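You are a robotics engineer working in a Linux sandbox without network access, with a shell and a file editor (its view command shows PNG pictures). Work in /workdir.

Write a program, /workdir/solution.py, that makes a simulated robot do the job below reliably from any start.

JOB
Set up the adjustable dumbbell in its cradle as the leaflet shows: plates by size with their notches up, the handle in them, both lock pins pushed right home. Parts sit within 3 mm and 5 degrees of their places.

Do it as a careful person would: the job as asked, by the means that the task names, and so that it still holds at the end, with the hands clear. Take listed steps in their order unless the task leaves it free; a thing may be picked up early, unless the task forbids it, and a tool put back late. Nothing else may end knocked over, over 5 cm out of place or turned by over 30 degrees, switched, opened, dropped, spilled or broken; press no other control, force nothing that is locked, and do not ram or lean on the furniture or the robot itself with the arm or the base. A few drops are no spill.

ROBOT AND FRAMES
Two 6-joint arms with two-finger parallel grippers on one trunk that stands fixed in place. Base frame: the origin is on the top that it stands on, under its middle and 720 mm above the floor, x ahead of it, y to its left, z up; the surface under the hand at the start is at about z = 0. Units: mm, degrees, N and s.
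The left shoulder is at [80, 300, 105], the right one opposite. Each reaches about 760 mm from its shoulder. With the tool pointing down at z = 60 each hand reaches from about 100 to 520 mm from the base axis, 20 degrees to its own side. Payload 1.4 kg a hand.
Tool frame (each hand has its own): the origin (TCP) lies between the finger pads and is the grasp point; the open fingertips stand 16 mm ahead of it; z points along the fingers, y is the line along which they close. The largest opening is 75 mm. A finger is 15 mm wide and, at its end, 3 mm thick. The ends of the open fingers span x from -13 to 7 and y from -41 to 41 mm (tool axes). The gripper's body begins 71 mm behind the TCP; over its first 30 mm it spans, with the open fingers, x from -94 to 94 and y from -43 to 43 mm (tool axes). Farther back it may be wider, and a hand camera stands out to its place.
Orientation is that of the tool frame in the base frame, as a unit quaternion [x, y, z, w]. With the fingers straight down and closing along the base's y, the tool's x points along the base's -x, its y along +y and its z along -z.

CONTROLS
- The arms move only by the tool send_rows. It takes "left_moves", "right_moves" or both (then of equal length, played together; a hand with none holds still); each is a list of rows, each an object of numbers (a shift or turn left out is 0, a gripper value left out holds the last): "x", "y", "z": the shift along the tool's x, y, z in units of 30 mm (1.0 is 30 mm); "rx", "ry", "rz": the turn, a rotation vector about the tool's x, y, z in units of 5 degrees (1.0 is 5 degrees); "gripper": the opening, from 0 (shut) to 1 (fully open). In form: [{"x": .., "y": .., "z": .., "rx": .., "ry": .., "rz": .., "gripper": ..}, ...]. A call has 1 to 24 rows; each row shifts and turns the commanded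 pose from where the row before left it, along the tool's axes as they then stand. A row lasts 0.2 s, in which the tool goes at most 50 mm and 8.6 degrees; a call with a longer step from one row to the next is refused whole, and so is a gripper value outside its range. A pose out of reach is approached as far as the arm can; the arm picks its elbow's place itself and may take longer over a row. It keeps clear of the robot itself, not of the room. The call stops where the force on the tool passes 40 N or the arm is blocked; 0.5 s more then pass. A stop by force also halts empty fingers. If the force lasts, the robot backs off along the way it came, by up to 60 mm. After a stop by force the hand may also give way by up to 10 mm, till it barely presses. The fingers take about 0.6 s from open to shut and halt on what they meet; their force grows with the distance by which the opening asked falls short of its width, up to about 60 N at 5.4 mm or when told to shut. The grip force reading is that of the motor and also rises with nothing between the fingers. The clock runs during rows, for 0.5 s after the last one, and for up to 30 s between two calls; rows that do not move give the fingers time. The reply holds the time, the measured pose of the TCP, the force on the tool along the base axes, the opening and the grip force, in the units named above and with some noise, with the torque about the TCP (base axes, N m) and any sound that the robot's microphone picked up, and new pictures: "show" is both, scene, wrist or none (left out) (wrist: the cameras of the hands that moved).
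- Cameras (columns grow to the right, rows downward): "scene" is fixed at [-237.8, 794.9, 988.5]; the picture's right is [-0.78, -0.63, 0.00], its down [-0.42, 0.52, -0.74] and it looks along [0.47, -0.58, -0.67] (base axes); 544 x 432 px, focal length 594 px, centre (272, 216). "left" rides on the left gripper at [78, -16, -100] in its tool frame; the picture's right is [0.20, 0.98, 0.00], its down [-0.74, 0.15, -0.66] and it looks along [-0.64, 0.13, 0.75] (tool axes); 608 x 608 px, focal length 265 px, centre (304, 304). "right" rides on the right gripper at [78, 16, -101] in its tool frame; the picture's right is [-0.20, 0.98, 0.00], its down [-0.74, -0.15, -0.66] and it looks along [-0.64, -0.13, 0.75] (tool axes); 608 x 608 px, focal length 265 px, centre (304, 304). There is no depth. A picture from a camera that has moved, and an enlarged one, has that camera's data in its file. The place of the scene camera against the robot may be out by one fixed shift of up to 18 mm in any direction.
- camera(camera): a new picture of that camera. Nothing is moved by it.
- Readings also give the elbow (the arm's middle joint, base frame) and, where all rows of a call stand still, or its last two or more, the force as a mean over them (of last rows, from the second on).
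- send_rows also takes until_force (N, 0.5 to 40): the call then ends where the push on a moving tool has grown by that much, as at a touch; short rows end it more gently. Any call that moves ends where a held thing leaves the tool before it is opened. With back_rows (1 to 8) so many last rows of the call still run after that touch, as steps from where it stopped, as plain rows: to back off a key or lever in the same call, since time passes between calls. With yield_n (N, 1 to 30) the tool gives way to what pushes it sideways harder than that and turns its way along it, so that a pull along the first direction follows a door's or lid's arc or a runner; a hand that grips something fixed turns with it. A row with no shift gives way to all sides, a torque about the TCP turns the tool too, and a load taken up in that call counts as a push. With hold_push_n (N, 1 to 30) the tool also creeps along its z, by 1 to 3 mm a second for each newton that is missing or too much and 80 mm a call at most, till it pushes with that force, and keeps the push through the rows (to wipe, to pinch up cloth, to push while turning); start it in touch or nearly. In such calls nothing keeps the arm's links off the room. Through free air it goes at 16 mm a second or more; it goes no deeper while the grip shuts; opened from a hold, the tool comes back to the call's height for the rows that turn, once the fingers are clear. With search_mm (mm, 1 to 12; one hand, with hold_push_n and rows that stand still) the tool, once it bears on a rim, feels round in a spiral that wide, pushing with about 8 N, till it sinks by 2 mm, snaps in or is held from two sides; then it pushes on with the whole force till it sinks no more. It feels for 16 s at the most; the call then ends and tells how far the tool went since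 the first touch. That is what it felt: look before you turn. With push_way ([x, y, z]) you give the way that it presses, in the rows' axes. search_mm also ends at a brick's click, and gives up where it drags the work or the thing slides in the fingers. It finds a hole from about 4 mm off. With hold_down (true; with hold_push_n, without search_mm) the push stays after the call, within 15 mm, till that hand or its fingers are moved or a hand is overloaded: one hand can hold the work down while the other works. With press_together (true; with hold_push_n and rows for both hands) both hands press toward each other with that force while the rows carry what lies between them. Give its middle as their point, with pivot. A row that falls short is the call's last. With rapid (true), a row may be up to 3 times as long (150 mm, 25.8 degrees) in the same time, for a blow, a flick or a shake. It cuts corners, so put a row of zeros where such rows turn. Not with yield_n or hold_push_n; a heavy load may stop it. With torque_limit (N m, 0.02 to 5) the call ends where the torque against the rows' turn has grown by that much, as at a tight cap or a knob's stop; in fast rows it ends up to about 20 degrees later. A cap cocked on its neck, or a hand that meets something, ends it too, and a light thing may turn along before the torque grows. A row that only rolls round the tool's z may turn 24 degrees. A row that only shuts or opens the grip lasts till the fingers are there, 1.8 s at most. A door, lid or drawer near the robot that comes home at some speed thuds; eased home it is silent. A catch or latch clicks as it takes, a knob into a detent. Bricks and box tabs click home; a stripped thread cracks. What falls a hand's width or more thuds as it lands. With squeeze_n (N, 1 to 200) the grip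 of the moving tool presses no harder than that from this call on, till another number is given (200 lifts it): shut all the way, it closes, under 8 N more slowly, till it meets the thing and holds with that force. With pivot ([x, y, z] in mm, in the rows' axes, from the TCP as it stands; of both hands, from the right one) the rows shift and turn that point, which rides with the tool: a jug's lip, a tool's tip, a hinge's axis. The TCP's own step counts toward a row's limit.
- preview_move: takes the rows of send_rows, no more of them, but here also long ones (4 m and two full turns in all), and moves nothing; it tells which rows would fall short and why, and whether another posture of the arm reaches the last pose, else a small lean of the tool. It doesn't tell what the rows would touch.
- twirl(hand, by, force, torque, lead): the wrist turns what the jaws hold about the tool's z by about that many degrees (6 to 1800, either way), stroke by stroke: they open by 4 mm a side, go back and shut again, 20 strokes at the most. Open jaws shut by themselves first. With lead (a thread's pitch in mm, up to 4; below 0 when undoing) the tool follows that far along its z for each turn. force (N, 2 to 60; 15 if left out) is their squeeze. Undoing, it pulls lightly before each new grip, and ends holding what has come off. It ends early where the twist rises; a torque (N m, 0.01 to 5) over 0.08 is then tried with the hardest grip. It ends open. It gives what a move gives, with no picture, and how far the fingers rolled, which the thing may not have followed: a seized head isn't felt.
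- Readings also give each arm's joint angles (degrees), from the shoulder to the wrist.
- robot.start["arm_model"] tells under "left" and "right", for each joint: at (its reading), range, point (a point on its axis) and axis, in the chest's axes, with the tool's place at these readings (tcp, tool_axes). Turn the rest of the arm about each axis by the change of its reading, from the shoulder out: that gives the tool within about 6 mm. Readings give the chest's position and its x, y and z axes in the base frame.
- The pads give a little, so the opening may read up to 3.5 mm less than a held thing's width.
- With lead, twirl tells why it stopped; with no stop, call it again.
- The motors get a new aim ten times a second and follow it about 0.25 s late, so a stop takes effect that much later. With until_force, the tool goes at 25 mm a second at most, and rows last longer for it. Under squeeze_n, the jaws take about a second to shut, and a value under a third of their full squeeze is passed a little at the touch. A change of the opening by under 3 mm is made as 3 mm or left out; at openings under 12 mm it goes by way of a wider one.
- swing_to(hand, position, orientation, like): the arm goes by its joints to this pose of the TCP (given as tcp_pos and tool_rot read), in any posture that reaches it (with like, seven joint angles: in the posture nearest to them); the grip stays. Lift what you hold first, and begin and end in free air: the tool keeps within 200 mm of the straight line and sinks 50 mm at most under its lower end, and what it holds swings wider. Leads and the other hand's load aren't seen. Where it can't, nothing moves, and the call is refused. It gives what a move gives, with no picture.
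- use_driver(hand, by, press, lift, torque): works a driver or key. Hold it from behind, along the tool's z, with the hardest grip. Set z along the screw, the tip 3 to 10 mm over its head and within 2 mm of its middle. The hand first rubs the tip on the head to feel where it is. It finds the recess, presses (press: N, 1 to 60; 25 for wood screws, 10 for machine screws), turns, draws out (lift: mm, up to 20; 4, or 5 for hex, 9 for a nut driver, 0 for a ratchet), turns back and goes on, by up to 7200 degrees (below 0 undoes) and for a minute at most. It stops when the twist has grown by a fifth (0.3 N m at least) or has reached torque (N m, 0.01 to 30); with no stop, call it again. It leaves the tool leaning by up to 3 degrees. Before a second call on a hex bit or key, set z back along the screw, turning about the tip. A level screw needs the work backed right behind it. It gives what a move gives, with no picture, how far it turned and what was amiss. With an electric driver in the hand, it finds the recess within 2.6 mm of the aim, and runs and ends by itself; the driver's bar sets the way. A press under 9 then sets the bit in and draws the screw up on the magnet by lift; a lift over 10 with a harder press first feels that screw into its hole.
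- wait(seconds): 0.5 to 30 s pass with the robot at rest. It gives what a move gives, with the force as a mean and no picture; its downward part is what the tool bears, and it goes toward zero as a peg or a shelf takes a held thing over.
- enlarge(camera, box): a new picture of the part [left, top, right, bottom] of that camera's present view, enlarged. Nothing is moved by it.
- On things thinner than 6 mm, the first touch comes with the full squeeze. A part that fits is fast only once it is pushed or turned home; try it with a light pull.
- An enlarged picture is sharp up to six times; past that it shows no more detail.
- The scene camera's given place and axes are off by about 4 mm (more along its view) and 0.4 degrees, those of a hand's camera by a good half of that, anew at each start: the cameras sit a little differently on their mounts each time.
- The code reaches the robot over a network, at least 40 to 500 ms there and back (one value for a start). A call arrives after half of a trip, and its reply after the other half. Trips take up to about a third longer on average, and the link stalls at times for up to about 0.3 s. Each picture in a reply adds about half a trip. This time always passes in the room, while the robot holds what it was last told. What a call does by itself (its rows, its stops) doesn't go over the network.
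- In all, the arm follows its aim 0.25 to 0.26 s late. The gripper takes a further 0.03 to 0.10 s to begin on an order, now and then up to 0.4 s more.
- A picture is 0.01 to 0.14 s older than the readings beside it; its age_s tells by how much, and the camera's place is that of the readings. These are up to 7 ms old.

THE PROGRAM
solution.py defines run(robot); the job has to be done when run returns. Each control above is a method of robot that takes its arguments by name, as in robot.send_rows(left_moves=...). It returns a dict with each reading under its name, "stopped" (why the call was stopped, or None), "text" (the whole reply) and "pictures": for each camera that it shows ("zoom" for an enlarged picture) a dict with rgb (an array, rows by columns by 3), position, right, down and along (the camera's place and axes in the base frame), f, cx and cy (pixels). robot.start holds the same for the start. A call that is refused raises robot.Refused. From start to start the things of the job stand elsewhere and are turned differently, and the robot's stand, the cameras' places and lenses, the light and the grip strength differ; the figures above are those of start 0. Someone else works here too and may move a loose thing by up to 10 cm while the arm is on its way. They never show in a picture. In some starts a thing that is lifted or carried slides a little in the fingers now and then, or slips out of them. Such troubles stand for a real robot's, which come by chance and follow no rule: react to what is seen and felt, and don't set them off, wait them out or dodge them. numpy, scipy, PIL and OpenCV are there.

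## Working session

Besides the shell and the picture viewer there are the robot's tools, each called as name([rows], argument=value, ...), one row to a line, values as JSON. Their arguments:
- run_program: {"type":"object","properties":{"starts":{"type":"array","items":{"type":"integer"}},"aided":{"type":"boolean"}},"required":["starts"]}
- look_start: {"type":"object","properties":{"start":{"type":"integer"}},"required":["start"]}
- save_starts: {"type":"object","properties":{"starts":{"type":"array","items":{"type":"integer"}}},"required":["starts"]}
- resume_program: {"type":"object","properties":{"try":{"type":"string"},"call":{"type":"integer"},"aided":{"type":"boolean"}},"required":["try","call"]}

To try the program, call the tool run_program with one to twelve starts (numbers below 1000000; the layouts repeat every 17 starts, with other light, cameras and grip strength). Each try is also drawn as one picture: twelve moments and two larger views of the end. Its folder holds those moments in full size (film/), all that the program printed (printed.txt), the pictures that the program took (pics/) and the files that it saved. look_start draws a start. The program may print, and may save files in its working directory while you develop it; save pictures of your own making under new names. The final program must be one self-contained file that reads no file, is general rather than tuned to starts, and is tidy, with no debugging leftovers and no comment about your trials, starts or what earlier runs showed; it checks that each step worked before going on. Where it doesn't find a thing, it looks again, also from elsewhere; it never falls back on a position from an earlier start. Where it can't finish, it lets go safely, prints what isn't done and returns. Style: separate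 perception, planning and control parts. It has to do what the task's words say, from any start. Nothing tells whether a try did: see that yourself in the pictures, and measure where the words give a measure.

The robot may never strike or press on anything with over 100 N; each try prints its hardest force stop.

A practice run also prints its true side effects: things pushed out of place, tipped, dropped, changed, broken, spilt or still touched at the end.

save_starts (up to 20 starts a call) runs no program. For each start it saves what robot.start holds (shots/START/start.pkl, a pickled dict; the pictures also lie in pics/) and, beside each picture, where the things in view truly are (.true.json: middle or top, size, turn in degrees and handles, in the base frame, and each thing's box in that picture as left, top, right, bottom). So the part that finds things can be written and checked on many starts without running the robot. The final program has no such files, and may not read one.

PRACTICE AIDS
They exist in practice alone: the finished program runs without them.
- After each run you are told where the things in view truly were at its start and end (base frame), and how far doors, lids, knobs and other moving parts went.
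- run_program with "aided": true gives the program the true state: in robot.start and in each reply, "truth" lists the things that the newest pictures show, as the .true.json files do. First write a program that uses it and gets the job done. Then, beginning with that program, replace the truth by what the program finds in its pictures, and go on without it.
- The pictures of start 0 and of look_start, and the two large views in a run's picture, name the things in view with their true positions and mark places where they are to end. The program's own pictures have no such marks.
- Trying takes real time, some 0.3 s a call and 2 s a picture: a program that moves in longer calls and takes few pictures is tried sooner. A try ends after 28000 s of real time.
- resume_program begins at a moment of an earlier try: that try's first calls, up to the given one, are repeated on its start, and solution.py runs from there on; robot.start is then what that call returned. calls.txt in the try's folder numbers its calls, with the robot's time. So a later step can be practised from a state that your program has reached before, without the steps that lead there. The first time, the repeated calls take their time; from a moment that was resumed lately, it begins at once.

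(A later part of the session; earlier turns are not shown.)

```bash
cd /workdir/dev; cat src/e_control.py
```

```text
# ---------------------------------------------------------------------------------------------
# Control. Poses are given in the cradle's frame; each arm learns from its pictures of the
# cradle where it stands in that frame and by how much its joint readings are off.
# ---------------------------------------------------------------------------------------------

LEFT, RIGHT = 1, -1                                              # also the signs of the cradle's two ends
SIDE_NAMES = {LEFT: 'left', RIGHT: 'right'}
JOINTS = [0, 1, 3, 4, 5, 6]                                      # the readings that belong to a joint
FRICTION = np.array([0.3, 0.65, 0.62, 0.45, 0.52, 0.45])        # a moving joint's lag, degrees
STIFFNESS = np.array([80, 80, 80, 10, 10, 10]) * 1000 * RAD      # N mm for each degree
ELBOW, LEAST_ELBOW = 2, 22.0                                     # a stretched arm is hard to steer
FULL_OPENING = 75.0
ROWS_PER_CALL = 24
LEAST_CRADLE_POINTS = 200                                        # a mere sliver of the cradle misleads

OFFSETS, MOUNT, STAND, PLAY = slice(0, 6), slice(6, 12), slice(12, 18), slice(18, 24)
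CALIBRATION_SIGMA = np.r_[2, 2, 2, 5, 3, 3, 1.5, 1.5, 1.5, 0.2, 0.2, 0.2, 30, 30, 2, 0.2, 0.2, 10, [0.15] * 6]


class Chain:
    """An arm's joints, as the robot describes them."""

    def __init__(self, model, chest):
        self.at = np.array(model['at'])[JOINTS]
        self.limits = np.array(model['range'], float)[JOINTS]
        self.limits[ELBOW, 0] = LEAST_ELBOW
        self.points = apply(chest, np.array(model['point'])[JOINTS])
        axes = np.array(model['axis'])[JOINTS] @ chest[:3, :3].T
        self.axes = axes / np.linalg.norm(axes, axis=1)[:, None]
        self.home = chest @ pose(model['tcp'], Rotation.from_matrix(np.transpose(model['tool_axes'])).as_matrix())

    def forward(self, q):
        """The tool's pose, and its shift and turn for each degree of each joint."""
        turns = Rotation.from_rotvec(self.axes * (q - self.at)[:, None], degrees=True).as_matrix()
        T, points, axes = np.eye(4), [], []
        for point, axis, R in zip(self.points, self.axes, turns):
            points.append(apply(T, point))
            axes.append(T[:3, :3] @ axis)
            T = T @ pose(point - R @ point, R)
        T = T @ self.home
        return T, np.c_[np.cross(axes, T[:3, 3] - points) * RAD, axes].T

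    def inverse(self, goal, q, limits=None):
        """Joint angles for a pose; at a limit the tool's position counts for more than its turn."""
        low, high = (-np.inf, np.inf) if limits is None else limits.T
        weight = np.repeat([1, 0.4], 3)
        for _ in range(40):
            T, rates = self.forward(q)
            miss = weight * np.r_[goal[:3, 3] - T[:3, 3], to_twist(goal @ inv(T))[3:]]
            damping = np.eye(6) * np.sqrt(0.05 * np.linalg.norm(miss[:3]) + 0.005 * np.linalg.norm(miss[3:]))
            step = lsq_linear(np.r_[weight[:, None] * rates, damping], np.r_[miss, np.zeros(6)],
                              (low - q, high - q), 'bvls').x
            q = q + step / max(1, np.abs(step).max() / 20)
            if np.abs(step).max() < 1e-3:
                break
        return q


class Calibration:
    """A Kalman filter over joint offsets, the camera's mount, the arm's stand and the joints' play."""

    def __init__(self, chain, mount):
        self.chain, self.nominal_mount = chain, mount
        self.restart(np.eye(4))

    def restart(self, cradle):
        """Begins anew from a rough pose of the cradle in the base frame."""
        self.cradle, self.state, self.cov = cradle, np.zeros(24), np.diag(CALIBRATION_SIGMA ** 2)

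    @property
    def base(self):
        """The pose of the robot's base."""
        return inv(self.cradle @ from_twist(self.state[STAND]))

    @property
    def mount(self):
        return self.nominal_mount @ from_twist(self.state[MOUNT])

    def tool(self, q, state=None):
        x = self.state if state is None else state
        return inv(self.cradle @ from_twist(x[STAND])) @ self.chain.forward(q + x[OFFSETS] + x[PLAY])[0]

    def joints(self, tool, near):
        error = self.state[OFFSETS] + self.state[PLAY]
        limits = self.chain.limits + [4, -4] + error[:, None]
        return self.chain.inverse(self.cradle @ from_twist(self.state[STAND]) @ tool, near + error, limits) - error

    def camera(self, q, state=None):
        x = self.state if state is None else state
        return self.tool(q, x) @ self.nominal_mount @ from_twist(x[MOUNT])

    def rates(self, q, state):
        """The twist that the cradle seems to make in the picture for each number of the state."""
        here = self.camera(q, state)
        return np.array([to_twist(here @ inv(self.camera(q, state + d))) for d in np.eye(24) * 0.01]).T / 0.01

    def loosen(self, drift=0.03):
        """Forgets the play, which changes with each move, and lets the offsets drift."""
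        self.cov[PLAY, :] = self.cov[:, PLAY] = 0
        self.cov[PLAY, PLAY] = np.diag(CALIBRATION_SIGMA[PLAY] ** 2)
        self.cov[OFFSETS, OFFSETS] += np.eye(6) * drift ** 2

    def doubt(self, q):
        rates = self.rates(q, self.state)
        return rates @ self.cov @ rates.T

    def learn(self, q, fit):
        prior = self.state.copy()
        prior[PLAY] = 0
        x = prior
        for _ in range(3):
            rates = self.rates(q, x)
            gain = self.cov @ rates.T @ np.linalg.inv(rates @ self.cov @ rates.T + fit.cov)
            x = prior + gain @ (to_twist(self.camera(q, x) @ fit.pose) + rates @ (x - prior))
        self.state, self.cov = x, self.cov - gain @ rates @ self.cov

    def learn_pad_plane(self, seen):
        """A plate's middle, seen here from the camera, lies midway between the pads: that shows the mount."""
        def off_plane(x):
            return apply(self.nominal_mount @ from_twist(x[MOUNT]), seen)[1]
        miss = off_plane(self.state)
        rates = np.array([off_plane(self.state + d) - miss for d in np.eye(24) * 0.01]) / 0.01
        self.cov[MOUNT, MOUNT] += np.diag([0.1, 0.1, 0.1, 0, 0, 0]) ** 2
        gain = self.cov @ rates / (rates @ self.cov @ rates + 0.6 ** 2 + (miss / 2) ** 2)
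        self.state, self.cov = self.state - gain * miss, self.cov - np.outer(gain, rates @ self.cov)


def between(a, b, part):
    turned = to_twist(inv(a) @ b)[3:] * part
    return pose(a[:3, 3] + (b[:3, 3] - a[:3, 3]) * part, (a @ turn(*turned))[:3, :3])


def sample_path(stops, pace):
    """One pose for each row along straight lines through the stops, easing in and out."""
    steps = [to_twist(inv(a) @ b) for a, b in zip(stops, stops[1:])]
    marks = np.cumsum([0] + [max(np.linalg.norm(s[:3]), 5 * np.linalg.norm(s[3:]), 1e-3) for s in steps])
    count = int(np.ceil(marks[-1] / pace)) + 3
    speed = np.minimum(1, np.minimum((np.arange(count) + 1) / 2, (count - np.arange(count)) ** 2 / 12))
    places = np.interp(np.cumsum(speed) / speed.sum() * marks[-1], marks, np.arange(len(stops)))
    legs = np.minimum(places.astype(int), len(steps) - 1)
    return [between(stops[k], stops[k + 1], place - k) for k, place in zip(legs, places)]


class Arm:
    """Moves one hand. Its joints lag by their friction and sag under a load, so it aims past its goal."""

    def __init__(self, robot, sign):
        start, side = robot.start, SIDE_NAMES[sign]
        self.robot, self.sign, self.side = robot, sign, side
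        self.chain = Chain(start['arm_model'][side], pose(start['chest position'], np.transpose(start['chest axes'])))
        self.read(start)
        self.wide = View(start['pictures'][side])
        self.calibration = Calibration(self.chain, inv(self.chain.forward(self.q)[0]) @ self.wide.reported)
        self.aim, self.bias = self.q.copy(), np.zeros(6)
        self.bear()

    def read(self, reply):
        get = lambda name: reply[f'{self.side}_{name}']
        tcp = pose(get('tcp_pos'), Rotation.from_quat(get('tool_rot')).as_matrix())
        self.q = self.chain.inverse(tcp, np.array(get('joint angles'))[JOINTS])
        self.width, self.force = get('width'), np.array(get('contact_force'))
        beyond = f'{self.side} hand out of reach' in reply['text']
        self.stopped = reply['stopped'] or ('out of reach' if beyond else None)

    @property
    def tool(self):
        return self.calibration.tool(self.q)

    def bear(self, point=(0, 0, 0), force=(0, 0, 0)):
        """Notes the force that is to act on the hand from now on, at a point in the tool's frame."""
        self.load = np.array(point, float), self.calibration.cradle[:3, :3] @ force

    def sag(self, q):
        """How far the joints yield to the load."""
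        (T, rates), (point, force) = self.chain.forward(q), self.load
        return np.r_[force / RAD, np.cross(T[:3, :3] @ point, force)] @ rates / STIFFNESS

    def send(self, rows, **options):
        self.read(self.robot.send_rows(**{f'{self.side}_moves': rows}, **options))

    def move(self, *stops, pace=25.0, opening=None, free=True, **options):
        """Goes through the stops; returns False if the robot stopped it. A free move touches nothing."""
        begin, q = self.q, self.q
        lean = np.clip((self.aim - self.bias + self.sag(q) - q) / FRICTION, -1, 1)
        aims = []
        for tool in sample_path([self.tool, *stops], pace):
            ahead = self.calibration.joints(tool, q)
            lean = np.clip(lean + (ahead - q) / 0.02, -1, 1)
            q = ahead
            aims.append(np.clip(q + self.bias - self.sag(q) + FRICTION * lean, *(self.chain.limits + [1, -1]).T))
        if not self.follow(aims, opening, **options):
            return False
        if free and np.linalg.norm((self.calibration.tool(q) - self.tool)[:3, 3]) > 30:
            self.relax()
            self.stopped = 'something is in the way'
            return False
        if free:
            slack = self.aim + self.sag(self.q) - self.q
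            sliding = (np.abs(self.q - begin) > 0.15) & (np.abs(lean) == 1)
            self.bias += np.where(sliding, 0.6 * (slack - FRICTION * lean - self.bias), 0)
            self.bias = np.clip(self.bias, slack - 1.2 * FRICTION, slack + 1.2 * FRICTION)
        return True

    def follow(self, aims, opening=None, **options):
        rows, T = [], self.chain.forward(self.aim)[0]
        for aim in aims:
            goal = self.chain.forward(aim)[0]
            whole = to_twist(inv(T) @ goal)
            pieces = int(max(np.linalg.norm(whole[:3]) / 48, np.linalg.norm(whole[3:]) / 8.2)) + 1
            for piece in range(pieces, 0, -1):
                ahead = between(T, goal, 1 / piece)
                twist = to_twist(inv(T) @ ahead) / np.repeat([30, 5], 3)
                rows.append(dict(zip(('x', 'y', 'z', 'rx', 'ry', 'rz'), twist.tolist())))
                T = ahead
        if opening is not None:
            rows[0]['gripper'] = opening / FULL_OPENING
        for k in range(0, len(rows), ROWS_PER_CALL):
            self.send(rows[k:k + ROWS_PER_CALL], **options)
            if self.stopped:
                if 'left the tool' in self.stopped:
                    self.bear()
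                self.aim, self.bias = self.q - self.sag(self.q), np.zeros(6)
                return False
        self.aim = aims[-1]
        return True

    def solve(self, tool):
        """Joint angles for a pose, or for the nearest one within the joints' limits."""
        return self.calibration.joints(tool, self.chain.at)

    def reaches(self, tool, lean=0.5):
        """Whether the tool gets there, leaning by no more than this."""
        miss = np.abs(to_twist(inv(tool) @ self.calibration.tool(self.solve(tool))))
        return miss[:3].max() < lean / 3 + 0.3 and miss[3:].max() < lean

    def way(self, start, goal):
        """Stops along a straight line, with the hand turning the way that its joints allow."""
        count = int(angle_between(start, goal) // 40) * 3
        joints = np.linspace(self.solve(start), self.solve(goal), count + 2)[1:-1]
        places = np.linspace(start[:3, 3], goal[:3, 3], count + 2)[1:-1]
        return [start, *[pose(p, self.calibration.tool(q)[:3, :3]) for p, q in zip(places, joints)], goal]

    def relax(self):
        """Takes back the push that the arm has built up against whatever it touches."""
        rest = self.q + self.bias - self.sag(self.q)
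        self.follow([(self.aim + rest) / 2, rest, rest])

    def grip(self, opening, squeeze=200):
        self.send([{'gripper': opening / FULL_OPENING}], squeeze_n=squeeze)

    def look(self, points=None):
        """A new picture, with the hand's own fingers noted in it; enlarged round the points if any are given."""
        if points is None:
            view = self.wide = View(self.robot.camera(camera=self.side)['pictures'][self.side])
        else:
            size = self.wide.size
            px = np.clip(self.wide.pixels(apply(inv(self.calibration.camera(self.q)), points)), 0, size)
            half = int(np.clip(np.ptp(px, axis=0).max() / 2 + 10, 55, size.min() / 2))
            middle = np.clip((px.min(0) + px.max(0)) / 2, half, size - half).astype(int)
            box = np.r_[middle - half, middle + half].tolist()
            view = View(self.robot.enlarge(camera=self.side, box=box)['pictures']['zoom'])
        self.q = self.chain.inverse(view.reported @ inv(self.calibration.nominal_mount), self.q)
        self.calibration.loosen()
        self.place_view(view)
        return view

    def place_view(self, view):
        view.pose, view.doubt = self.calibration.camera(self.q), self.calibration.doubt(self.q)
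        view.add_hand(inv(self.calibration.mount), self.width)

    def orient(self, view, cradle, others=(), least=0.3):
        """Corrects the calibration and the view's pose by the cradle; returns whether it showed."""
        others = seen_from(view, others)
        count = len(visible_edges(view, cradle, inv(view.pose), others, 3.0).points)
        if count < LEAST_CRADLE_POINTS * (0.45 if view.wary else 1):
            return False
        for _ in range(2):
            fit = locate(view, cradle, inv(view.pose), 2 * view.doubt, others, 0.62)
            if fit.support >= least:
                self.calibration.learn(self.q, fit)
                self.place_view(view)
                return True
            self.calibration.loosen(0.4)
            self.place_view(view)
        return False

    @property
    def fingers(self):
        return finger_bodies(self.tool, self.width)
```

```bash
cd /workdir/dev; cat src/d_finding.py
```

```text
# ---------------------------------------------------------------------------------------------
# Perception: finding things anywhere on the bench by their colours and outlines.
# ---------------------------------------------------------------------------------------------

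# How each colour shows against the bench, in log tones: lightness and its spread, tint (r, g, b) and its spread.
LOOKS = dict(table=(-0.1, 0.3, (-0.01, 0, 0.01), 0.04), wood=(-1.0, 0.5, (0.16, -0.01, -0.15), 0.07),
             grey=(-0.85, 0.4, (-0.095, -0.03, 0.125), 0.045), black=(-1.35, 0.35, (-0.06, -0.03, 0.09), 0.05),
             steel=(-0.3, 0.35, (-0.1, -0.02, 0.12), 0.04), red=(-1.1, 0.45, (0.5, -0.3, -0.2), 0.14),
             blue=(-1.1, 0.45, (-0.44, -0.12, 0.56), 0.12), orange=(-0.75, 0.3, (0.7, -0.05, -0.65), 0.12),
             yellow=(-0.6, 0.3, (0.47, 0.33, -0.8), 0.16))
NEUTRALS = ('grey', 'black', 'steel')


def ground_tone(view):
    """The tone of the bench, taken from the lighter part of what lies below the camera."""
    pixels = np.indices(view.free.shape)[::-1, ::4, ::4].reshape(2, -1).T
    rays = view.rays(pixels)
    downward = rays @ view.reported[2, :3] < -0.45 * np.linalg.norm(rays, axis=1)
    tones = view.tone[::4, ::4].reshape(-1, 3)[downward & view.free[::4, ::4].ravel()]
    light = tones.mean(1)
    return np.median(tones[(light >= np.percentile(light, 60)) & (light <= np.percentile(light, 90))], axis=0)


def colour_shares(view):
    """For each colour, a map of how likely each pixel is to show it."""
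    tone = view.tone - ground_tone(view)
    light = tone.mean(2)
    tint = tone - light[..., None]
    odds = {colour: np.exp(-((light - mean) / sigma) ** 2 / 2 - ((tint - hue) ** 2).sum(2) / blur ** 2 / 2) / blur
            for colour, (mean, sigma, hue, blur) in LOOKS.items()}
    total = sum(odds.values()) + 0.1
    shares = {colour: share / total for colour, share in odds.items()}
    neutral = sum(shares[colour] for colour in NEUTRALS)
    return dict(shares, grey=neutral, steel=neutral, black=shares['black'] + 0.8 * shares['grey'])


class Evidence:
    """Maps of what speaks for (1) or against (-1) each colour of a kind; 0 where something known is in the way."""

    def __init__(self, view, kind, known, may_hide=False):
        view.shares = shares = view.shares or colour_shares(view)
        self.view, self.kind, self.maps = view, kind, {}
        clear = view.free & ~view.outline(view.fingers, 6)
        doubtful = may_hide and view.outline(seen_from(view, known), 1)
        for colour in {colour for _, colour in kind.blocks.pieces}:
            taken = view.outline(seen_from(view, known), 1, NEUTRALS if colour in NEUTRALS else [colour])
            against = np.where(doubtful, 0.12, 0.4) * (1 - shares[colour]) + 0.6 * shares['table']
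            if may_hide and colour == 'steel':
                against = -0.2 * shares['table']        # turned oddly, it mirrors the bench
            self.maps[colour] = np.float32((shares[colour] * ~taken - against) * clear)

    def nearby(self, places):
        """How much of the kind's main colour shows round each of these places."""
        points = apply(inv(self.view.pose), places)
        px = np.clip(self.view.pixels(points), 0, self.view.size - 1).astype(int)
        share = cv2.blur(np.maximum(self.maps[self.kind.colour], 0), (31, 31))
        return share[px[:, 1], px[:, 0]] * self.view.sees(points)

    def sampled(self, poses):
        """A quick measure for many poses: the mean evidence at points within the thing."""
        points, colours = self.kind.blocks.inner_points
        points = apply(inv(self.view.pose) @ poses, points)
        px = self.view.pixels(points)
        inside = ((px > 0) & (px < self.view.size - 1)).all(2) & (points[..., 2] > 20)
        values = np.zeros(inside.shape, np.float32)
        for colour, evidence in self.maps.items():
            values[:, colours == colour] = read_at(evidence, px[:, colours == colour])
        return (values * inside).mean(1)

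    def summed(self, poses):
        """For each pose, the sum of the evidence within the thing's outline, and that outline's area."""
        poses, sums, areas = inv(self.view.pose) @ poses, np.zeros(len(poses)), np.zeros(len(poses))
        for colour, evidence in self.maps.items():
            pieces = [np.int32(np.clip(self.view.pixels(apply(poses, corners)), -3000, 3000) + 0.5)
                      for corners, shade in self.kind.blocks.pieces if shade == colour]
            corners = np.concatenate(pieces, axis=1)
            low, high = np.maximum(corners.min(1), 0), np.minimum(corners.max(1) + 1, self.view.size)
            for k in np.flatnonzero((high > low).all(1)):
                patch = evidence[low[k, 1]:high[k, 1], low[k, 0]:high[k, 0]]
                mask = np.zeros(patch.shape, np.uint8)
                for piece in pieces:
                    cv2.fillConvexPoly(mask, cv2.convexHull(piece[k] - low[k]), 1)
                area = cv2.countNonZero(mask)
                sums[k] += cv2.mean(patch, mask)[0] * area
                areas[k] += area
        return sums, areas

    def mean(self, T):
        total, area = self.summed(T[None])
        return total[0] / max(area[0], 1)


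def breed(merit_of, poses, sigmas, rounds=8, brood=160):
    """Improves on the poses by ever smaller random shifts and turns (along the bench's axes); returns the best."""
    rng, merit = np.random.default_rng(0), merit_of(poses)
    for k in range(rounds):
        best = np.argsort(-merit)[:max(3, 16 - 2 * k)]
        parents = poses[rng.choice(best, brood)]
        steps = rng.standard_normal((brood, 6)) * sigmas * 0.78 ** k * (rng.random((brood, 6)) < 0.7)
        children = from_twist(steps * [0, 0, 0, 1, 1, 1]) @ parents
        children[:, :3, 3] = parents[:, :3, 3] + steps[:, :3]
        poses, merit = np.concatenate([poses[best], children]), np.r_[merit[best], merit_of(children)]
    return poses[merit.argmax()]


def likely_poses(evidence, places, count):
    """The best few resting poses of a kind, starting from the given places on the bench."""
    kind = evidence.kind
    places = np.c_[places, np.full(len(places), kind.height)]
    places = places[evidence.nearby(places) > 0.06][:30000]
    if not len(places):
        return []
    yaws = [yaw for yaw in np.arange(-180, 180, 7.5) if np.allclose(kind.plainest(turn(z=yaw)), turn(z=yaw))]
    poses = np.array([from_twist(np.c_[places, np.tile([0, 0, yaw], (len(places), 1))]) for yaw in yaws])
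    fitting = np.array([evidence.sampled(turned) for turned in poses])
    poses, fitting = poses[fitting > 0.1], fitting[fitting > 0.1]
    found = []
    while len(found) < count and len(poses):
        near = np.linalg.norm(poses[:, :2, 3] - poses[fitting.argmax(), :2, 3], axis=1) < kind.shape.radius * 0.7
        starts = poses[near][np.argsort(-fitting[near])[:300]]
        found.append(breed(lambda tried: evidence.summed(tried)[0], starts, [7, 7, 0, 0, 0, 7]))
        poses, fitting = poses[~near], fitting[~near]
    return sorted(found, key=lambda T: -evidence.summed(T[None])[0][0])


def confirm(evidence, guess, known, tilt=1.0):
    """The thing's pose if its edges and its colours bear the guess out, else None."""
    if evidence.mean(guess) < 0.12:
        return None
    view = evidence.view
    cov = carried(inv(guess), view.doubt) + spread(3, 3, 2.5, tilt, tilt, 3)
    fit = sight(view, evidence.kind.shape, guess, cov, known, enough=0.4)
    return fit.pose if fit.support > 0.33 and fit.count > 25 and evidence.mean(fit.pose) > 0.15 else None


def find_near(view, kind, guess, slack, known, strayed):
    """The pose of a thing that should lie about at the guess, or None. One that has strayed may be tilted."""
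    evidence = Evidence(view, kind, known, strayed)
    bred = breed(lambda tried: evidence.summed(tried)[0], guess[None], [slack, slack, 0, 0, 0, 0.7 * slack], 6, 100)
    place = confirm(evidence, bred, known, 3.0 if strayed else 1.0)
    if place is None and strayed:        # black hardly stands out from the cradle, so the edges may speak alone
        fit = sight(view, kind.shape, guess, carried(inv(guess), view.doubt) + spread(2, 2), known, enough=0.4)
        return fit.pose if fit.support > 0.4 and fit.count > 60 and evidence.mean(fit.pose) > -0.03 else None
    return place


def find_all(view, kind, places, known):
    """Poses of things of a kind that rest on the bench in view, other than the known bodies."""
    known, found = list(known), []
    for guess in likely_poses(Evidence(view, kind, known), places, 5):
        place = confirm(Evidence(view, kind, known), guess, known)
        if place is not None:
            found.append(place)
            known.append((kind.shape, place))
    return found


STRAY_PLACES = np.mgrid[-400:301:10, -300:301:10, 5:130:10].reshape(3, -1).T.astype(float)


def mean_evidence(evidences, T):
    """How well several views together bear out a pose, and the thing's area in each."""
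    sums, areas = np.hstack([evidence.summed(T[None]) for evidence in evidences])
    return sums.sum() / max(areas.sum(), 1), areas


def likely_stray(evidences, places, odds):
    """The pose, turned in any way, that fits the colours in all views best near these places."""
    kind, rng = evidences[0].kind, np.random.default_rng(0)
    hull = kind.shape.corners[ConvexHull(kind.shape.corners).vertices]

    def unburied(poses):
        poses[:, 2, 3] -= np.minimum(apply(poses, hull)[..., 2].min(1), 0)
        return poses

    def quick(poses):
        return sum(evidence.sampled(unburied(poses)) for evidence in evidences)

    def exact(poses):
        return sum(evidence.summed(unburied(poses))[0] for evidence in evidences)

    turns = Rotation.from_quat(rng.standard_normal((8000, 4))).as_rotvec(degrees=True)
    poses = from_twist(np.c_[rng.choice(places, len(turns), p=odds / odds.sum()), turns])
    guess = breed(quick, poses, np.repeat([10, 14], 3), 8, 1500)
    guess = breed(exact, guess @ EIGHT_ROLLS, np.repeat([7, 10], 3))
    return breed(exact, guess @ EIGHT_ROLLS, np.repeat([3, 4], 3), 6, 100)


def best_shown(views, shape, poses, known, doubt=0.025):
    """Of these poses, the one that the edges in the views bear out best; in doubt, the most upright."""
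    def merit(T):
        fits = [refine(view, shape, guess, guess, spread(1.5, 1.5), seen_from(view, known), (4, 3, 2))
                for view in views for guess in [inv(view.pose) @ T]]
        return np.average([fit.support for fit in fits], weights=[fit.count + 1 for fit in fits]) + doubt * T[2, 2]
    return max(poses, key=merit)


def pin_rests(guess):
    """The guess, and how else a pin may lie or stand with its knob there: its shaft is too shiny to tell by colour."""
    x, y, _ = apply(guess, [0, KNOB_LENGTH / 2, 0])
    turns = [turn(x=-90)] + [turn(z=yaw) @ turn(x=5) for yaw in range(0, 360, 6)]
    return [PIN.plainest(guess)] + [shift(x, y, KNOB_RADIUS) @ T @ shift(y=-KNOB_LENGTH / 2) for T in turns]


def roll_by_hole(view, handle):
    """The handle's pose, rolled to where a hole shows in its collar. One that faces down hides behind the bar."""
    face = np.sign(apply(inv(handle), view.pose[:3, 3])[1]) * COLLAR_FACE
    rings = [lathed([(face, radius)], 12) - [0, 0, HOLE_DROP] for radius in (2, 7.5)]

    def darkness(T):
        inner, outer = read_at(view.tone, view.pixels(apply(inv(view.pose) @ T, rings))).mean(2)
        return np.percentile(outer, 20) - np.percentile(inner, 30)
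    best = max(handle @ EIGHT_ROLLS, key=darkness)
    return best if darkness(best) > 0.35 else handle


def settled(shape, place, known):
    """The pose in which a thing rests on the bench by itself, if there is one close by and free; else the given one."""
    rests = []
    for normal in ConvexHull(shape.corners).equations[:, :3] @ place[:3, :3].T:
        if normal[2] < -np.cos(13 * RAD):
            rest = pose(place[:3, 3], (turn(*np.cross(normal, [0, 0, -1]) / RAD) @ place)[:3, :3])
            rests.append(shift(z=-lowest([(shape, rest)])) @ rest)
    rest = min(rests, key=lambda T: apply(T, shape.middle)[2], default=None)
    if rest is not None and abs(rest[2, 3] - place[2, 3]) < 8 and gap([(shape, rest)], known) > -1:
        return rest
    return shift(z=max(0, -lowest([(shape, place)]))) @ place


def confirm_stray(evidences, place, known):
    """The pose as the edges in the best views give it, if two of them and the colours bear it out; else None.

    Black hardly stands out from the cradle, so with very clear edges the colours need only not speak against it.
    """
    kind, cov, witnesses, least = evidences[0].kind, spread(4, 5), 0, 0.2
    for k in np.argsort(mean_evidence(evidences, place)[1])[-3:]:
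        doubt = carried(inv(place), evidences[k].view.doubt)
        fit = sight(evidences[k].view, kind.shape, place, cov + doubt, known, enough=0.4)
        if fit.support > 0.3 and fit.count > 25:
            place, cov, witnesses = fit.pose, fit.cov + doubt + spread(1, 1), witnesses + 1
            least = -0.03 if fit.support > 0.65 and fit.count > 60 else least
    if witnesses < 2 or mean_evidence(evidences, place)[0] < least:
        return None
    if kind in PLATES.values():
        place = best_shown([evidence.view for evidence in evidences], kind.shape, place @ EIGHT_ROLLS, known)
    else:
        place = max(place @ EIGHT_ROLLS, key=lambda T: T[2, 2])
    return settled(kind.blocks, kind.plainest(place), known)


def find_stray(views, kind, near, known, seats):
    """The pose of a thing that may have dropped into one of the seats or lie in any way round a place, or None."""
    evidences = [Evidence(view, kind, known, True) for view in views]
    for seat in seats:
        place = confirm_stray(evidences, seat, known)
        if place is not None:
            return place
    places = STRAY_PLACES + [near[0], near[1], 0]
    votes = np.sort([evidence.nearby(places) for evidence in evidences], axis=0)[:-1].sum(0)
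    for _ in range(3):
        if votes.max() > 0.1:
            close = np.linalg.norm(places - places[votes.argmax()], axis=1) < 50
            guess = likely_stray(evidences, places[close], votes[close] ** 2)
            guess = best_shown(views, kind.shape, pin_rests(guess), known) if kind is PIN else guess
            place = confirm_stray(evidences, guess, known)
            if place is not None:
                return place
            votes[close] = 0
    return None
```

```bash
cd /workdir/dev; cat src/b_shapes.py; cat mk.sh build.sh summ.sh lg.sh; cat t_cr4.py
```

```text
# ---------------------------------------------------------------------------------------------
# Shapes. Each thing is a set of prisms along its own y axis, with z up.
# ---------------------------------------------------------------------------------------------

COLOURS = dict(table=(165, 165, 150), grey=(90, 95, 105), red=(140, 35, 40), blue=(30, 50, 125),
               black=(42, 42, 42), steel=(105, 115, 120), orange=(170, 65, 20),
               yellow=(170, 145, 15), wood=(105, 75, 45), dark_red=(50, 12, 14))
PLATE_RADIUS = dict(red=40.0, blue=46.0, black=52.0)      # in the leaflet's order
PLATE_THICKNESS = 10.0
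NOTCH_HALF = 12.0
AXIS_HEIGHT = 62.0
DIVIDER_TOP = 45.4
FIRST_DIVIDER, SLOT_PITCH = 76.9, 13.8
SLOTS = dict(red=(5, 4), blue=(3, 2), black=(1, 0))       # counted from the middle outward
COLLAR_RADIUS, COLLAR_FACE = 40.0, 75.0
HOLE_DROP, HOLE_RADIUS = 26.0, 4.8
PIN_LENGTH, KNOB_LENGTH, KNOB_RADIUS = 96.0, 22.0, 11.9
FINGERTIP = 16.0
WIDE_GAP = 15.0
FINGER_SECTIONS = [(16, -7, 3), (0, -16, 7), (-20, -30, 16), (-40, -55, 24), (-58, -85, 28)]   # z, far x, thickness


class Shape:
    """Convex pieces, each given as (corners, colour)."""

    def __init__(self, pieces):
        self.pieces = pieces
        planes, starts, ends = [], [], []
        for corners, _ in pieces:
            faces = ConvexHull(corners).equations
            faces = faces[[k for k, face in enumerate(faces) if not np.isclose(faces[:k], face).all(1).any()]]
            lies_on = (np.abs(corners @ faces[:, :3].T + faces[:, 3]) < 1e-4).astype(int)
            a, b = np.nonzero(np.triu(lies_on @ lies_on.T >= 2, 1))
            planes.append(faces)
            starts.append(corners[a])
            ends.append(corners[b])
        counts = [len(faces) for faces in planes]
        self.normals, self.offsets = np.vstack(planes)[:, :3], -np.vstack(planes)[:, 3]
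        self.first, self.piece_of = np.cumsum(counts) - counts, np.repeat(np.arange(len(counts)), counts)
        self.starts, self.ends = np.vstack(starts), np.vstack(ends)
        self.tones = np.log([COLOURS[colour] for _, colour in pieces])
        self.corners = np.vstack([corners for corners, _ in pieces])
        self.halves = np.ptp(self.corners, axis=0) / 2
        self.middle = self.corners.min(0) + self.halves
        self.radius = np.linalg.norm(self.corners - self.middle, axis=1).max()

    def joined(self, other, T):
        """This shape with another one fixed to it at pose T."""
        return Shape(self.pieces + [(apply(T, corners), colour) for corners, colour in other.pieces])

    def edge_points(self, spacing):
        """Points along all edges, and the edges' directions there."""
        span = self.ends - self.starts
        length = np.linalg.norm(span, axis=1)
        count = np.maximum(1, (length / spacing).astype(int))
        edge = np.repeat(np.arange(len(count)), count)
        part = (np.arange(len(edge)) - np.repeat(np.cumsum(count) - count, count) + 0.5) / count[edge]
        return self.starts[edge] + span[edge] * part[:, None], (span / length[:, None])[edge]

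    @cached_property
    def wire(self):
        return np.vstack([self.corners, self.edge_points(7)[0]])

    def distance(self, points):
        """About how far the nearest of the points lies outside the shape; below zero if it lies inside."""
        points = points[(np.abs(points - self.middle) < self.halves + WIDE_GAP).all(1)]
        return np.maximum.reduceat(points @ self.normals.T - self.offsets, self.first, 1).min(initial=WIDE_GAP)

    @cached_property
    def inner_points(self):
        """Points spread through the pieces, and their colours."""
        rng = np.random.default_rng(0)
        areas = np.cumsum([ConvexHull(corners).area for corners, _ in self.pieces])
        chosen = [self.pieces[k] for k in np.searchsorted(areas, np.linspace(0.01, 0.99, 60) * areas[-1])]
        points = [rng.dirichlet(np.full(len(corners), 1.5 / len(corners))) @ corners for corners, _ in chosen]
        return np.array(points), np.array([colour for _, colour in chosen])

    def trace(self, T, rays):
        """Depth, normal and tone where rays from the origin first meet the shape at pose T."""
        normals = self.normals @ T[:3, :3].T
        slope = (rays @ normals.T).astype(np.float32)
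        slope[np.abs(slope) < 1e-9] = 1e-9
        t = (self.offsets + normals @ T[:3, 3]).astype(np.float32) / slope
        entering = np.where(slope < 0, t, -np.inf)
        near = np.maximum.reduceat(entering, self.first, 1)
        far = np.minimum.reduceat(np.where(slope > 0, t, np.inf), self.first, 1)
        near = np.where((near < far) & (near > 0), near, np.inf)
        piece = near.argmin(1)
        face = np.where(self.piece_of == piece[:, None], entering, -np.inf).argmax(1)
        return near.min(1), normals[face], self.tones[piece]


def gap(bodies, others):
    """The least gap that the bodies leave to the others. A body is (shape, pose)."""
    gaps = [WIDE_GAP]
    for (a, A), (b, B) in product(bodies, others):
        if np.linalg.norm(apply(A, a.middle) - apply(B, b.middle)) < a.radius + b.radius + WIDE_GAP:
            gaps += [a.distance(apply(inv(A) @ B, b.wire)), b.distance(apply(inv(B) @ A, a.wire))]
    return min(gaps)


def lowest(bodies):
    return min(apply(T, shape.corners)[:, 2].min() for shape, T in bodies)


def prisms_shape(prisms):
    """A shape of prisms along y, each given as (corners in x and z, y from, y to, colour)."""
    return Shape([(np.array([(x, y, z) for x, z in corners for y in (y0, y1)], float), colour)
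                  for corners, y0, y1, colour in prisms])


def rectangle(x0, x1, z0, z1):
    return [(x0, z0), (x1, z0), (x1, z1), (x0, z1)]


def polygon(radius, sides):
    """A regular polygon that stands on a flat; the radius is that of its flats."""
    a = (np.arange(sides) + 0.5) * 2 * np.pi / sides
    return np.c_[np.sin(a), np.cos(a)] * radius / np.cos(np.pi / sides)


def cradle_shape():
    """The origin is on the bench, under the cradle's middle."""
    half, base = 55.5, 7.2
    prisms = [(rectangle(-59.1, 59.1, 0, base), -177.4, 177.4, 'grey')]
    seats = [(COLLAR_RADIUS, 52, 76.9), (52, 76.9, 104.5), (46, 104.5, 132.1), (40, 132.1, 161.1)]
    for end in (-1, 1):
        for radius, y0, y1 in seats:
            floor, flat = AXIS_HEIGHT - radius, 0.425 * radius
            prisms.append((rectangle(-half, half, base, floor), end * y0, end * y1, 'grey'))
            for side in (-1, 1):
                cheek = [(flat, floor), (half, floor), (half, floor + 18), (flat + 18, floor + 18)]
                prisms.append((np.array(cheek) * [side, 1], end * y0, end * y1, 'grey'))
        for k in range(7):
            y = end * (FIRST_DIVIDER + k * SLOT_PITCH)
            for side in (-1, 1):
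                wall = rectangle(side * 17.15, side * half, base, DIVIDER_TOP)
                prisms.append((wall, y - 1.4, y + 1.4, 'grey'))
    return prisms_shape(prisms)


def plate_shape(colour):
    """An octagon with its notch up; the origin is its middle."""
    r, n, h = PLATE_RADIUS[colour], NOTCH_HALF, PLATE_THICKNESS / 2
    a = r * np.tan(np.pi / 8)
    prong = np.array([(n, -r), (a, -r), (r, -a), (r, a), (a, r), (n + 2, r), (n, r - 3)])
    throat = np.array([(0, -r), (n, -r), (n, -3), (8.5, -8.5), (0, -n)])
    parts = [(part * [side, 1], -h, h, colour) for side in (-1, 1)
             for part in (prong, throat[[0, 1, 3, 4]], throat[[1, 2, 3]])]
    return prisms_shape(parts + [(polygon(HOLE_RADIUS - 0.4, 8) - [0, HOLE_DROP], -h - 0.05, h + 0.05, 'black')])


def handle_shape():
    """The origin is the middle of the grip; the holes in its collars, which are left out, face down."""
    prisms = [(polygon(14, 20), -55, 55, 'orange')]
    for end in (-1, 1):
        prisms += [(polygon(COLLAR_RADIUS, 8), end * 55, end * COLLAR_FACE, 'black'),
                   (polygon(10, 20), end * COLLAR_FACE, end * 162, 'steel')]
    return prisms_shape(prisms)


def lathed(rings, sides):
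    """The corners of a round piece along y, from rings given as (y, radius)."""
    return np.array([(x, y, z) for y, radius in rings for x, z in polygon(radius, sides)])


def pin_shape():
    """The origin is where the shaft leaves the knob; the shaft points along -y."""
    knob = [(0, KNOB_RADIUS - 1), (1, KNOB_RADIUS), (KNOB_LENGTH - 1, KNOB_RADIUS), (KNOB_LENGTH, KNOB_RADIUS - 1)]
    shaft = [(-PIN_LENGTH, 1.6), (5 - PIN_LENGTH, 4), (0, 4)]
    return Shape([(lathed(knob, 20), 'yellow'), (lathed(shaft, 12), 'steel')])


def finger_shape(side):
    """In the tool's frame, with the jaws shut."""
    sections = [[(x, side * y, z) for x in (far, 7) for y in (0, thick)] for z, far, thick in FINGER_SECTIONS]
    return Shape([(np.array(a + b, float), 'black') for a, b in zip(sections, sections[1:])])


FINGERS = {side: finger_shape(side) for side in (-1, 1)}
PALM = prisms_shape([(rectangle(-92, 8, -88, -58), -45, 45, 'black'),         # the fingers' rail
                     (rectangle(-92, -12, -135, -88), -32, 32, 'black'),      # their motor
                     (rectangle(-12, 66, -130, -112), -25, 25, 'black'),      # the camera's boom
                     (rectangle(66, 97, -130, -94), -30, 30, 'black'),        # the camera
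                     (rectangle(-122, 34, -215, -135), -75, 75, 'black')])    # the wrist


def finger_bodies(tool, opening):
    return [(shape, tool @ shift(y=side * opening / 2)) for side, shape in FINGERS.items()]


CRADLE_BLOCKS = prisms_shape([(rectangle(-59.1, 59.1, 0, 7.2), -177.4, 177.4, 'grey'),
                              (rectangle(-55.5, 55.5, 0, 44), -161, -52, 'grey'),
                              (rectangle(-55.5, 55.5, 0, 44), 52, 161, 'grey')])
RACK_CELL = prisms_shape([(rectangle(-30, 30, 0, 5), -19, 19, 'wood'),
                          (rectangle(-29, 29, 5, 25), -19, -6, 'wood'), (rectangle(-29, 29, 5, 25), 6, 19, 'wood')])
HOLE = prisms_shape([(polygon(HOLE_RADIUS, 32), -0.1, 0.1, 'dark_red')])
LEAFLET_ROOM = prisms_shape([([(172, 0), (370, 0), (370, 272)], -290, 290, 'table')])    # it leans behind the cradle
ROBOT_STAND = prisms_shape([(rectangle(-42, 42, 0, 100), -42, 42, 'black'),      # in the base frame: the trunk
                            (rectangle(-10, 10, 100, 500), -10, 10, 'black'),
                            *[(rectangle(40, 120, 0, height), y - half, y + half, 'black')      # the arms' feet
                              for y in (-300, 300) for height, half in ((15, 100), (150, 40))]])


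class Kind:
    """A kind of thing. Height is that of its origin as it is laid out; alike lists turns that don't show."""

    def __init__(self, name, shape, colour, height, alike, weight=0.0, blocks=None, holder=None):
        self.name, self.shape, self.colour, self.height = name, shape, colour, height
        self.alike, self.weight, self.holder = np.array(alike), weight, holder
        self.blocks = blocks or shape       # a plainer shape with the same outline

    def plainest(self, T):
        """Of the poses that look like T, the one that is most upright and turned least."""
        return max(T @ self.alike, key=lambda T: 10 * T[2, 2] + T[1, 1])


EITHER_WAY = [turn(), turn(z=180)]
EIGHT_ROLLS = [turn(y=roll) for roll in range(0, 360, 45)]


def plate_kind(colour, radius):
    shape = plate_shape(colour)
    return Kind(f'{colour} plate', shape, colour, radius + 5, EITHER_WAY, 2.6 * (radius / 40) ** 2,
                Shape(shape.pieces[:-1]), RACK_CELL)


CRADLE = Kind('cradle', cradle_shape(), 'grey', 0.0, EITHER_WAY, blocks=CRADLE_BLOCKS)
HANDLE = Kind('handle', handle_shape(), 'orange', COLLAR_RADIUS, EITHER_WAY, 6.5)
PIN = Kind('lock pin', pin_shape(), 'yellow', 12.0, [turn(y=roll) for roll in range(0, 360, 2)])
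PLATES = {colour: plate_kind(colour, radius) for colour, radius in PLATE_RADIUS.items()}
#!/bin/bash
# mk.sh [resume tuple] [stop lambda] [drop lambda] [extra files]
cd /workdir/dev; echo "RESUME=${1:-None}; STOP_AT=${2:-None}; DROP=${3:-lambda n:False}" > cfg.py; ./build.sh dbg.py cfg.py x_drop.py $4 trace.py
#!/bin/bash
cd /workdir/dev
python3 - "$@" <<'P'
import sys,glob
fs=sorted(glob.glob('src/*.py'))
skip=[a[1:] for a in sys.argv[1:] if a.startswith('-')]
fs=[f for f in fs if not any(s in f for s in skip)]+[a for a in sys.argv[1:] if not a.startswith('-')]
s='\n\n\n'.join(open(f).read().strip('\n') for f in fs)+'\n'
compile(s,'solution.py','exec');open('../solution.py','w').write(s)
P
#!/bin/bash
for d in ../runs/$1_*; do echo "$(basename $d): $(grep -h '^END' $d/log.txt) | $(grep -h TROUBLE $d/log.txt | cut -c9-70 | head -${2:-6} | tr '\n' ';') $(grep -c Traceback $d/log.txt | grep -v '^0')"; done
#!/bin/bash
grep -h "^SCEN\|TROUBLE\|^ plan\|^ stray\|^DROP\|STOPPED" ../runs/$1/log.txt | grep -v "on purpose" | sed -e 's/array(//g; s/  */ /g; s/\[ /[/g; s/stopped in row.*limit at/F/; s/(the readings.*one//; s/.normal., //; s/ of the left//g' | cut -c1-${2:-175} | uniq | head -${3:-40}
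from t_cr3 import *
def scores(view,plate):
    face=np.sign(apply(inv(plate),view.pose[:3,3])[1])*PLATE_THICKNESS/2
    gaps=[(x,face,z) for x in(-7,7) for z in(14,18,22,26)]+[(0,face,-HOLE_DROP)]*2
    tones=read_at(view.tone,view.pixels(apply(inv(view.pose)@plate@EIGHT_ROLLS,gaps)))
    return np.minimum(np.linalg.norm(tones-np.median(tones,axis=(0,1)),axis=2),.4).mean(1)
rng=np.random.default_rng(0)
for run,n,v,w,col,T,fing,t in cases('../runs/0[34]*/trace.pkl'):
    s=scores(v,T);P=[scores(v,T@from_twist(rng.standard_normal(6)*[1.5,1,1.5,.5,3,.5])).argmax() for _ in range(100)]
    print(run,n,col,s.round(2),'true',t,'best',45*s.argmax(),np.mean(np.array(P)==s.argmax()))
```

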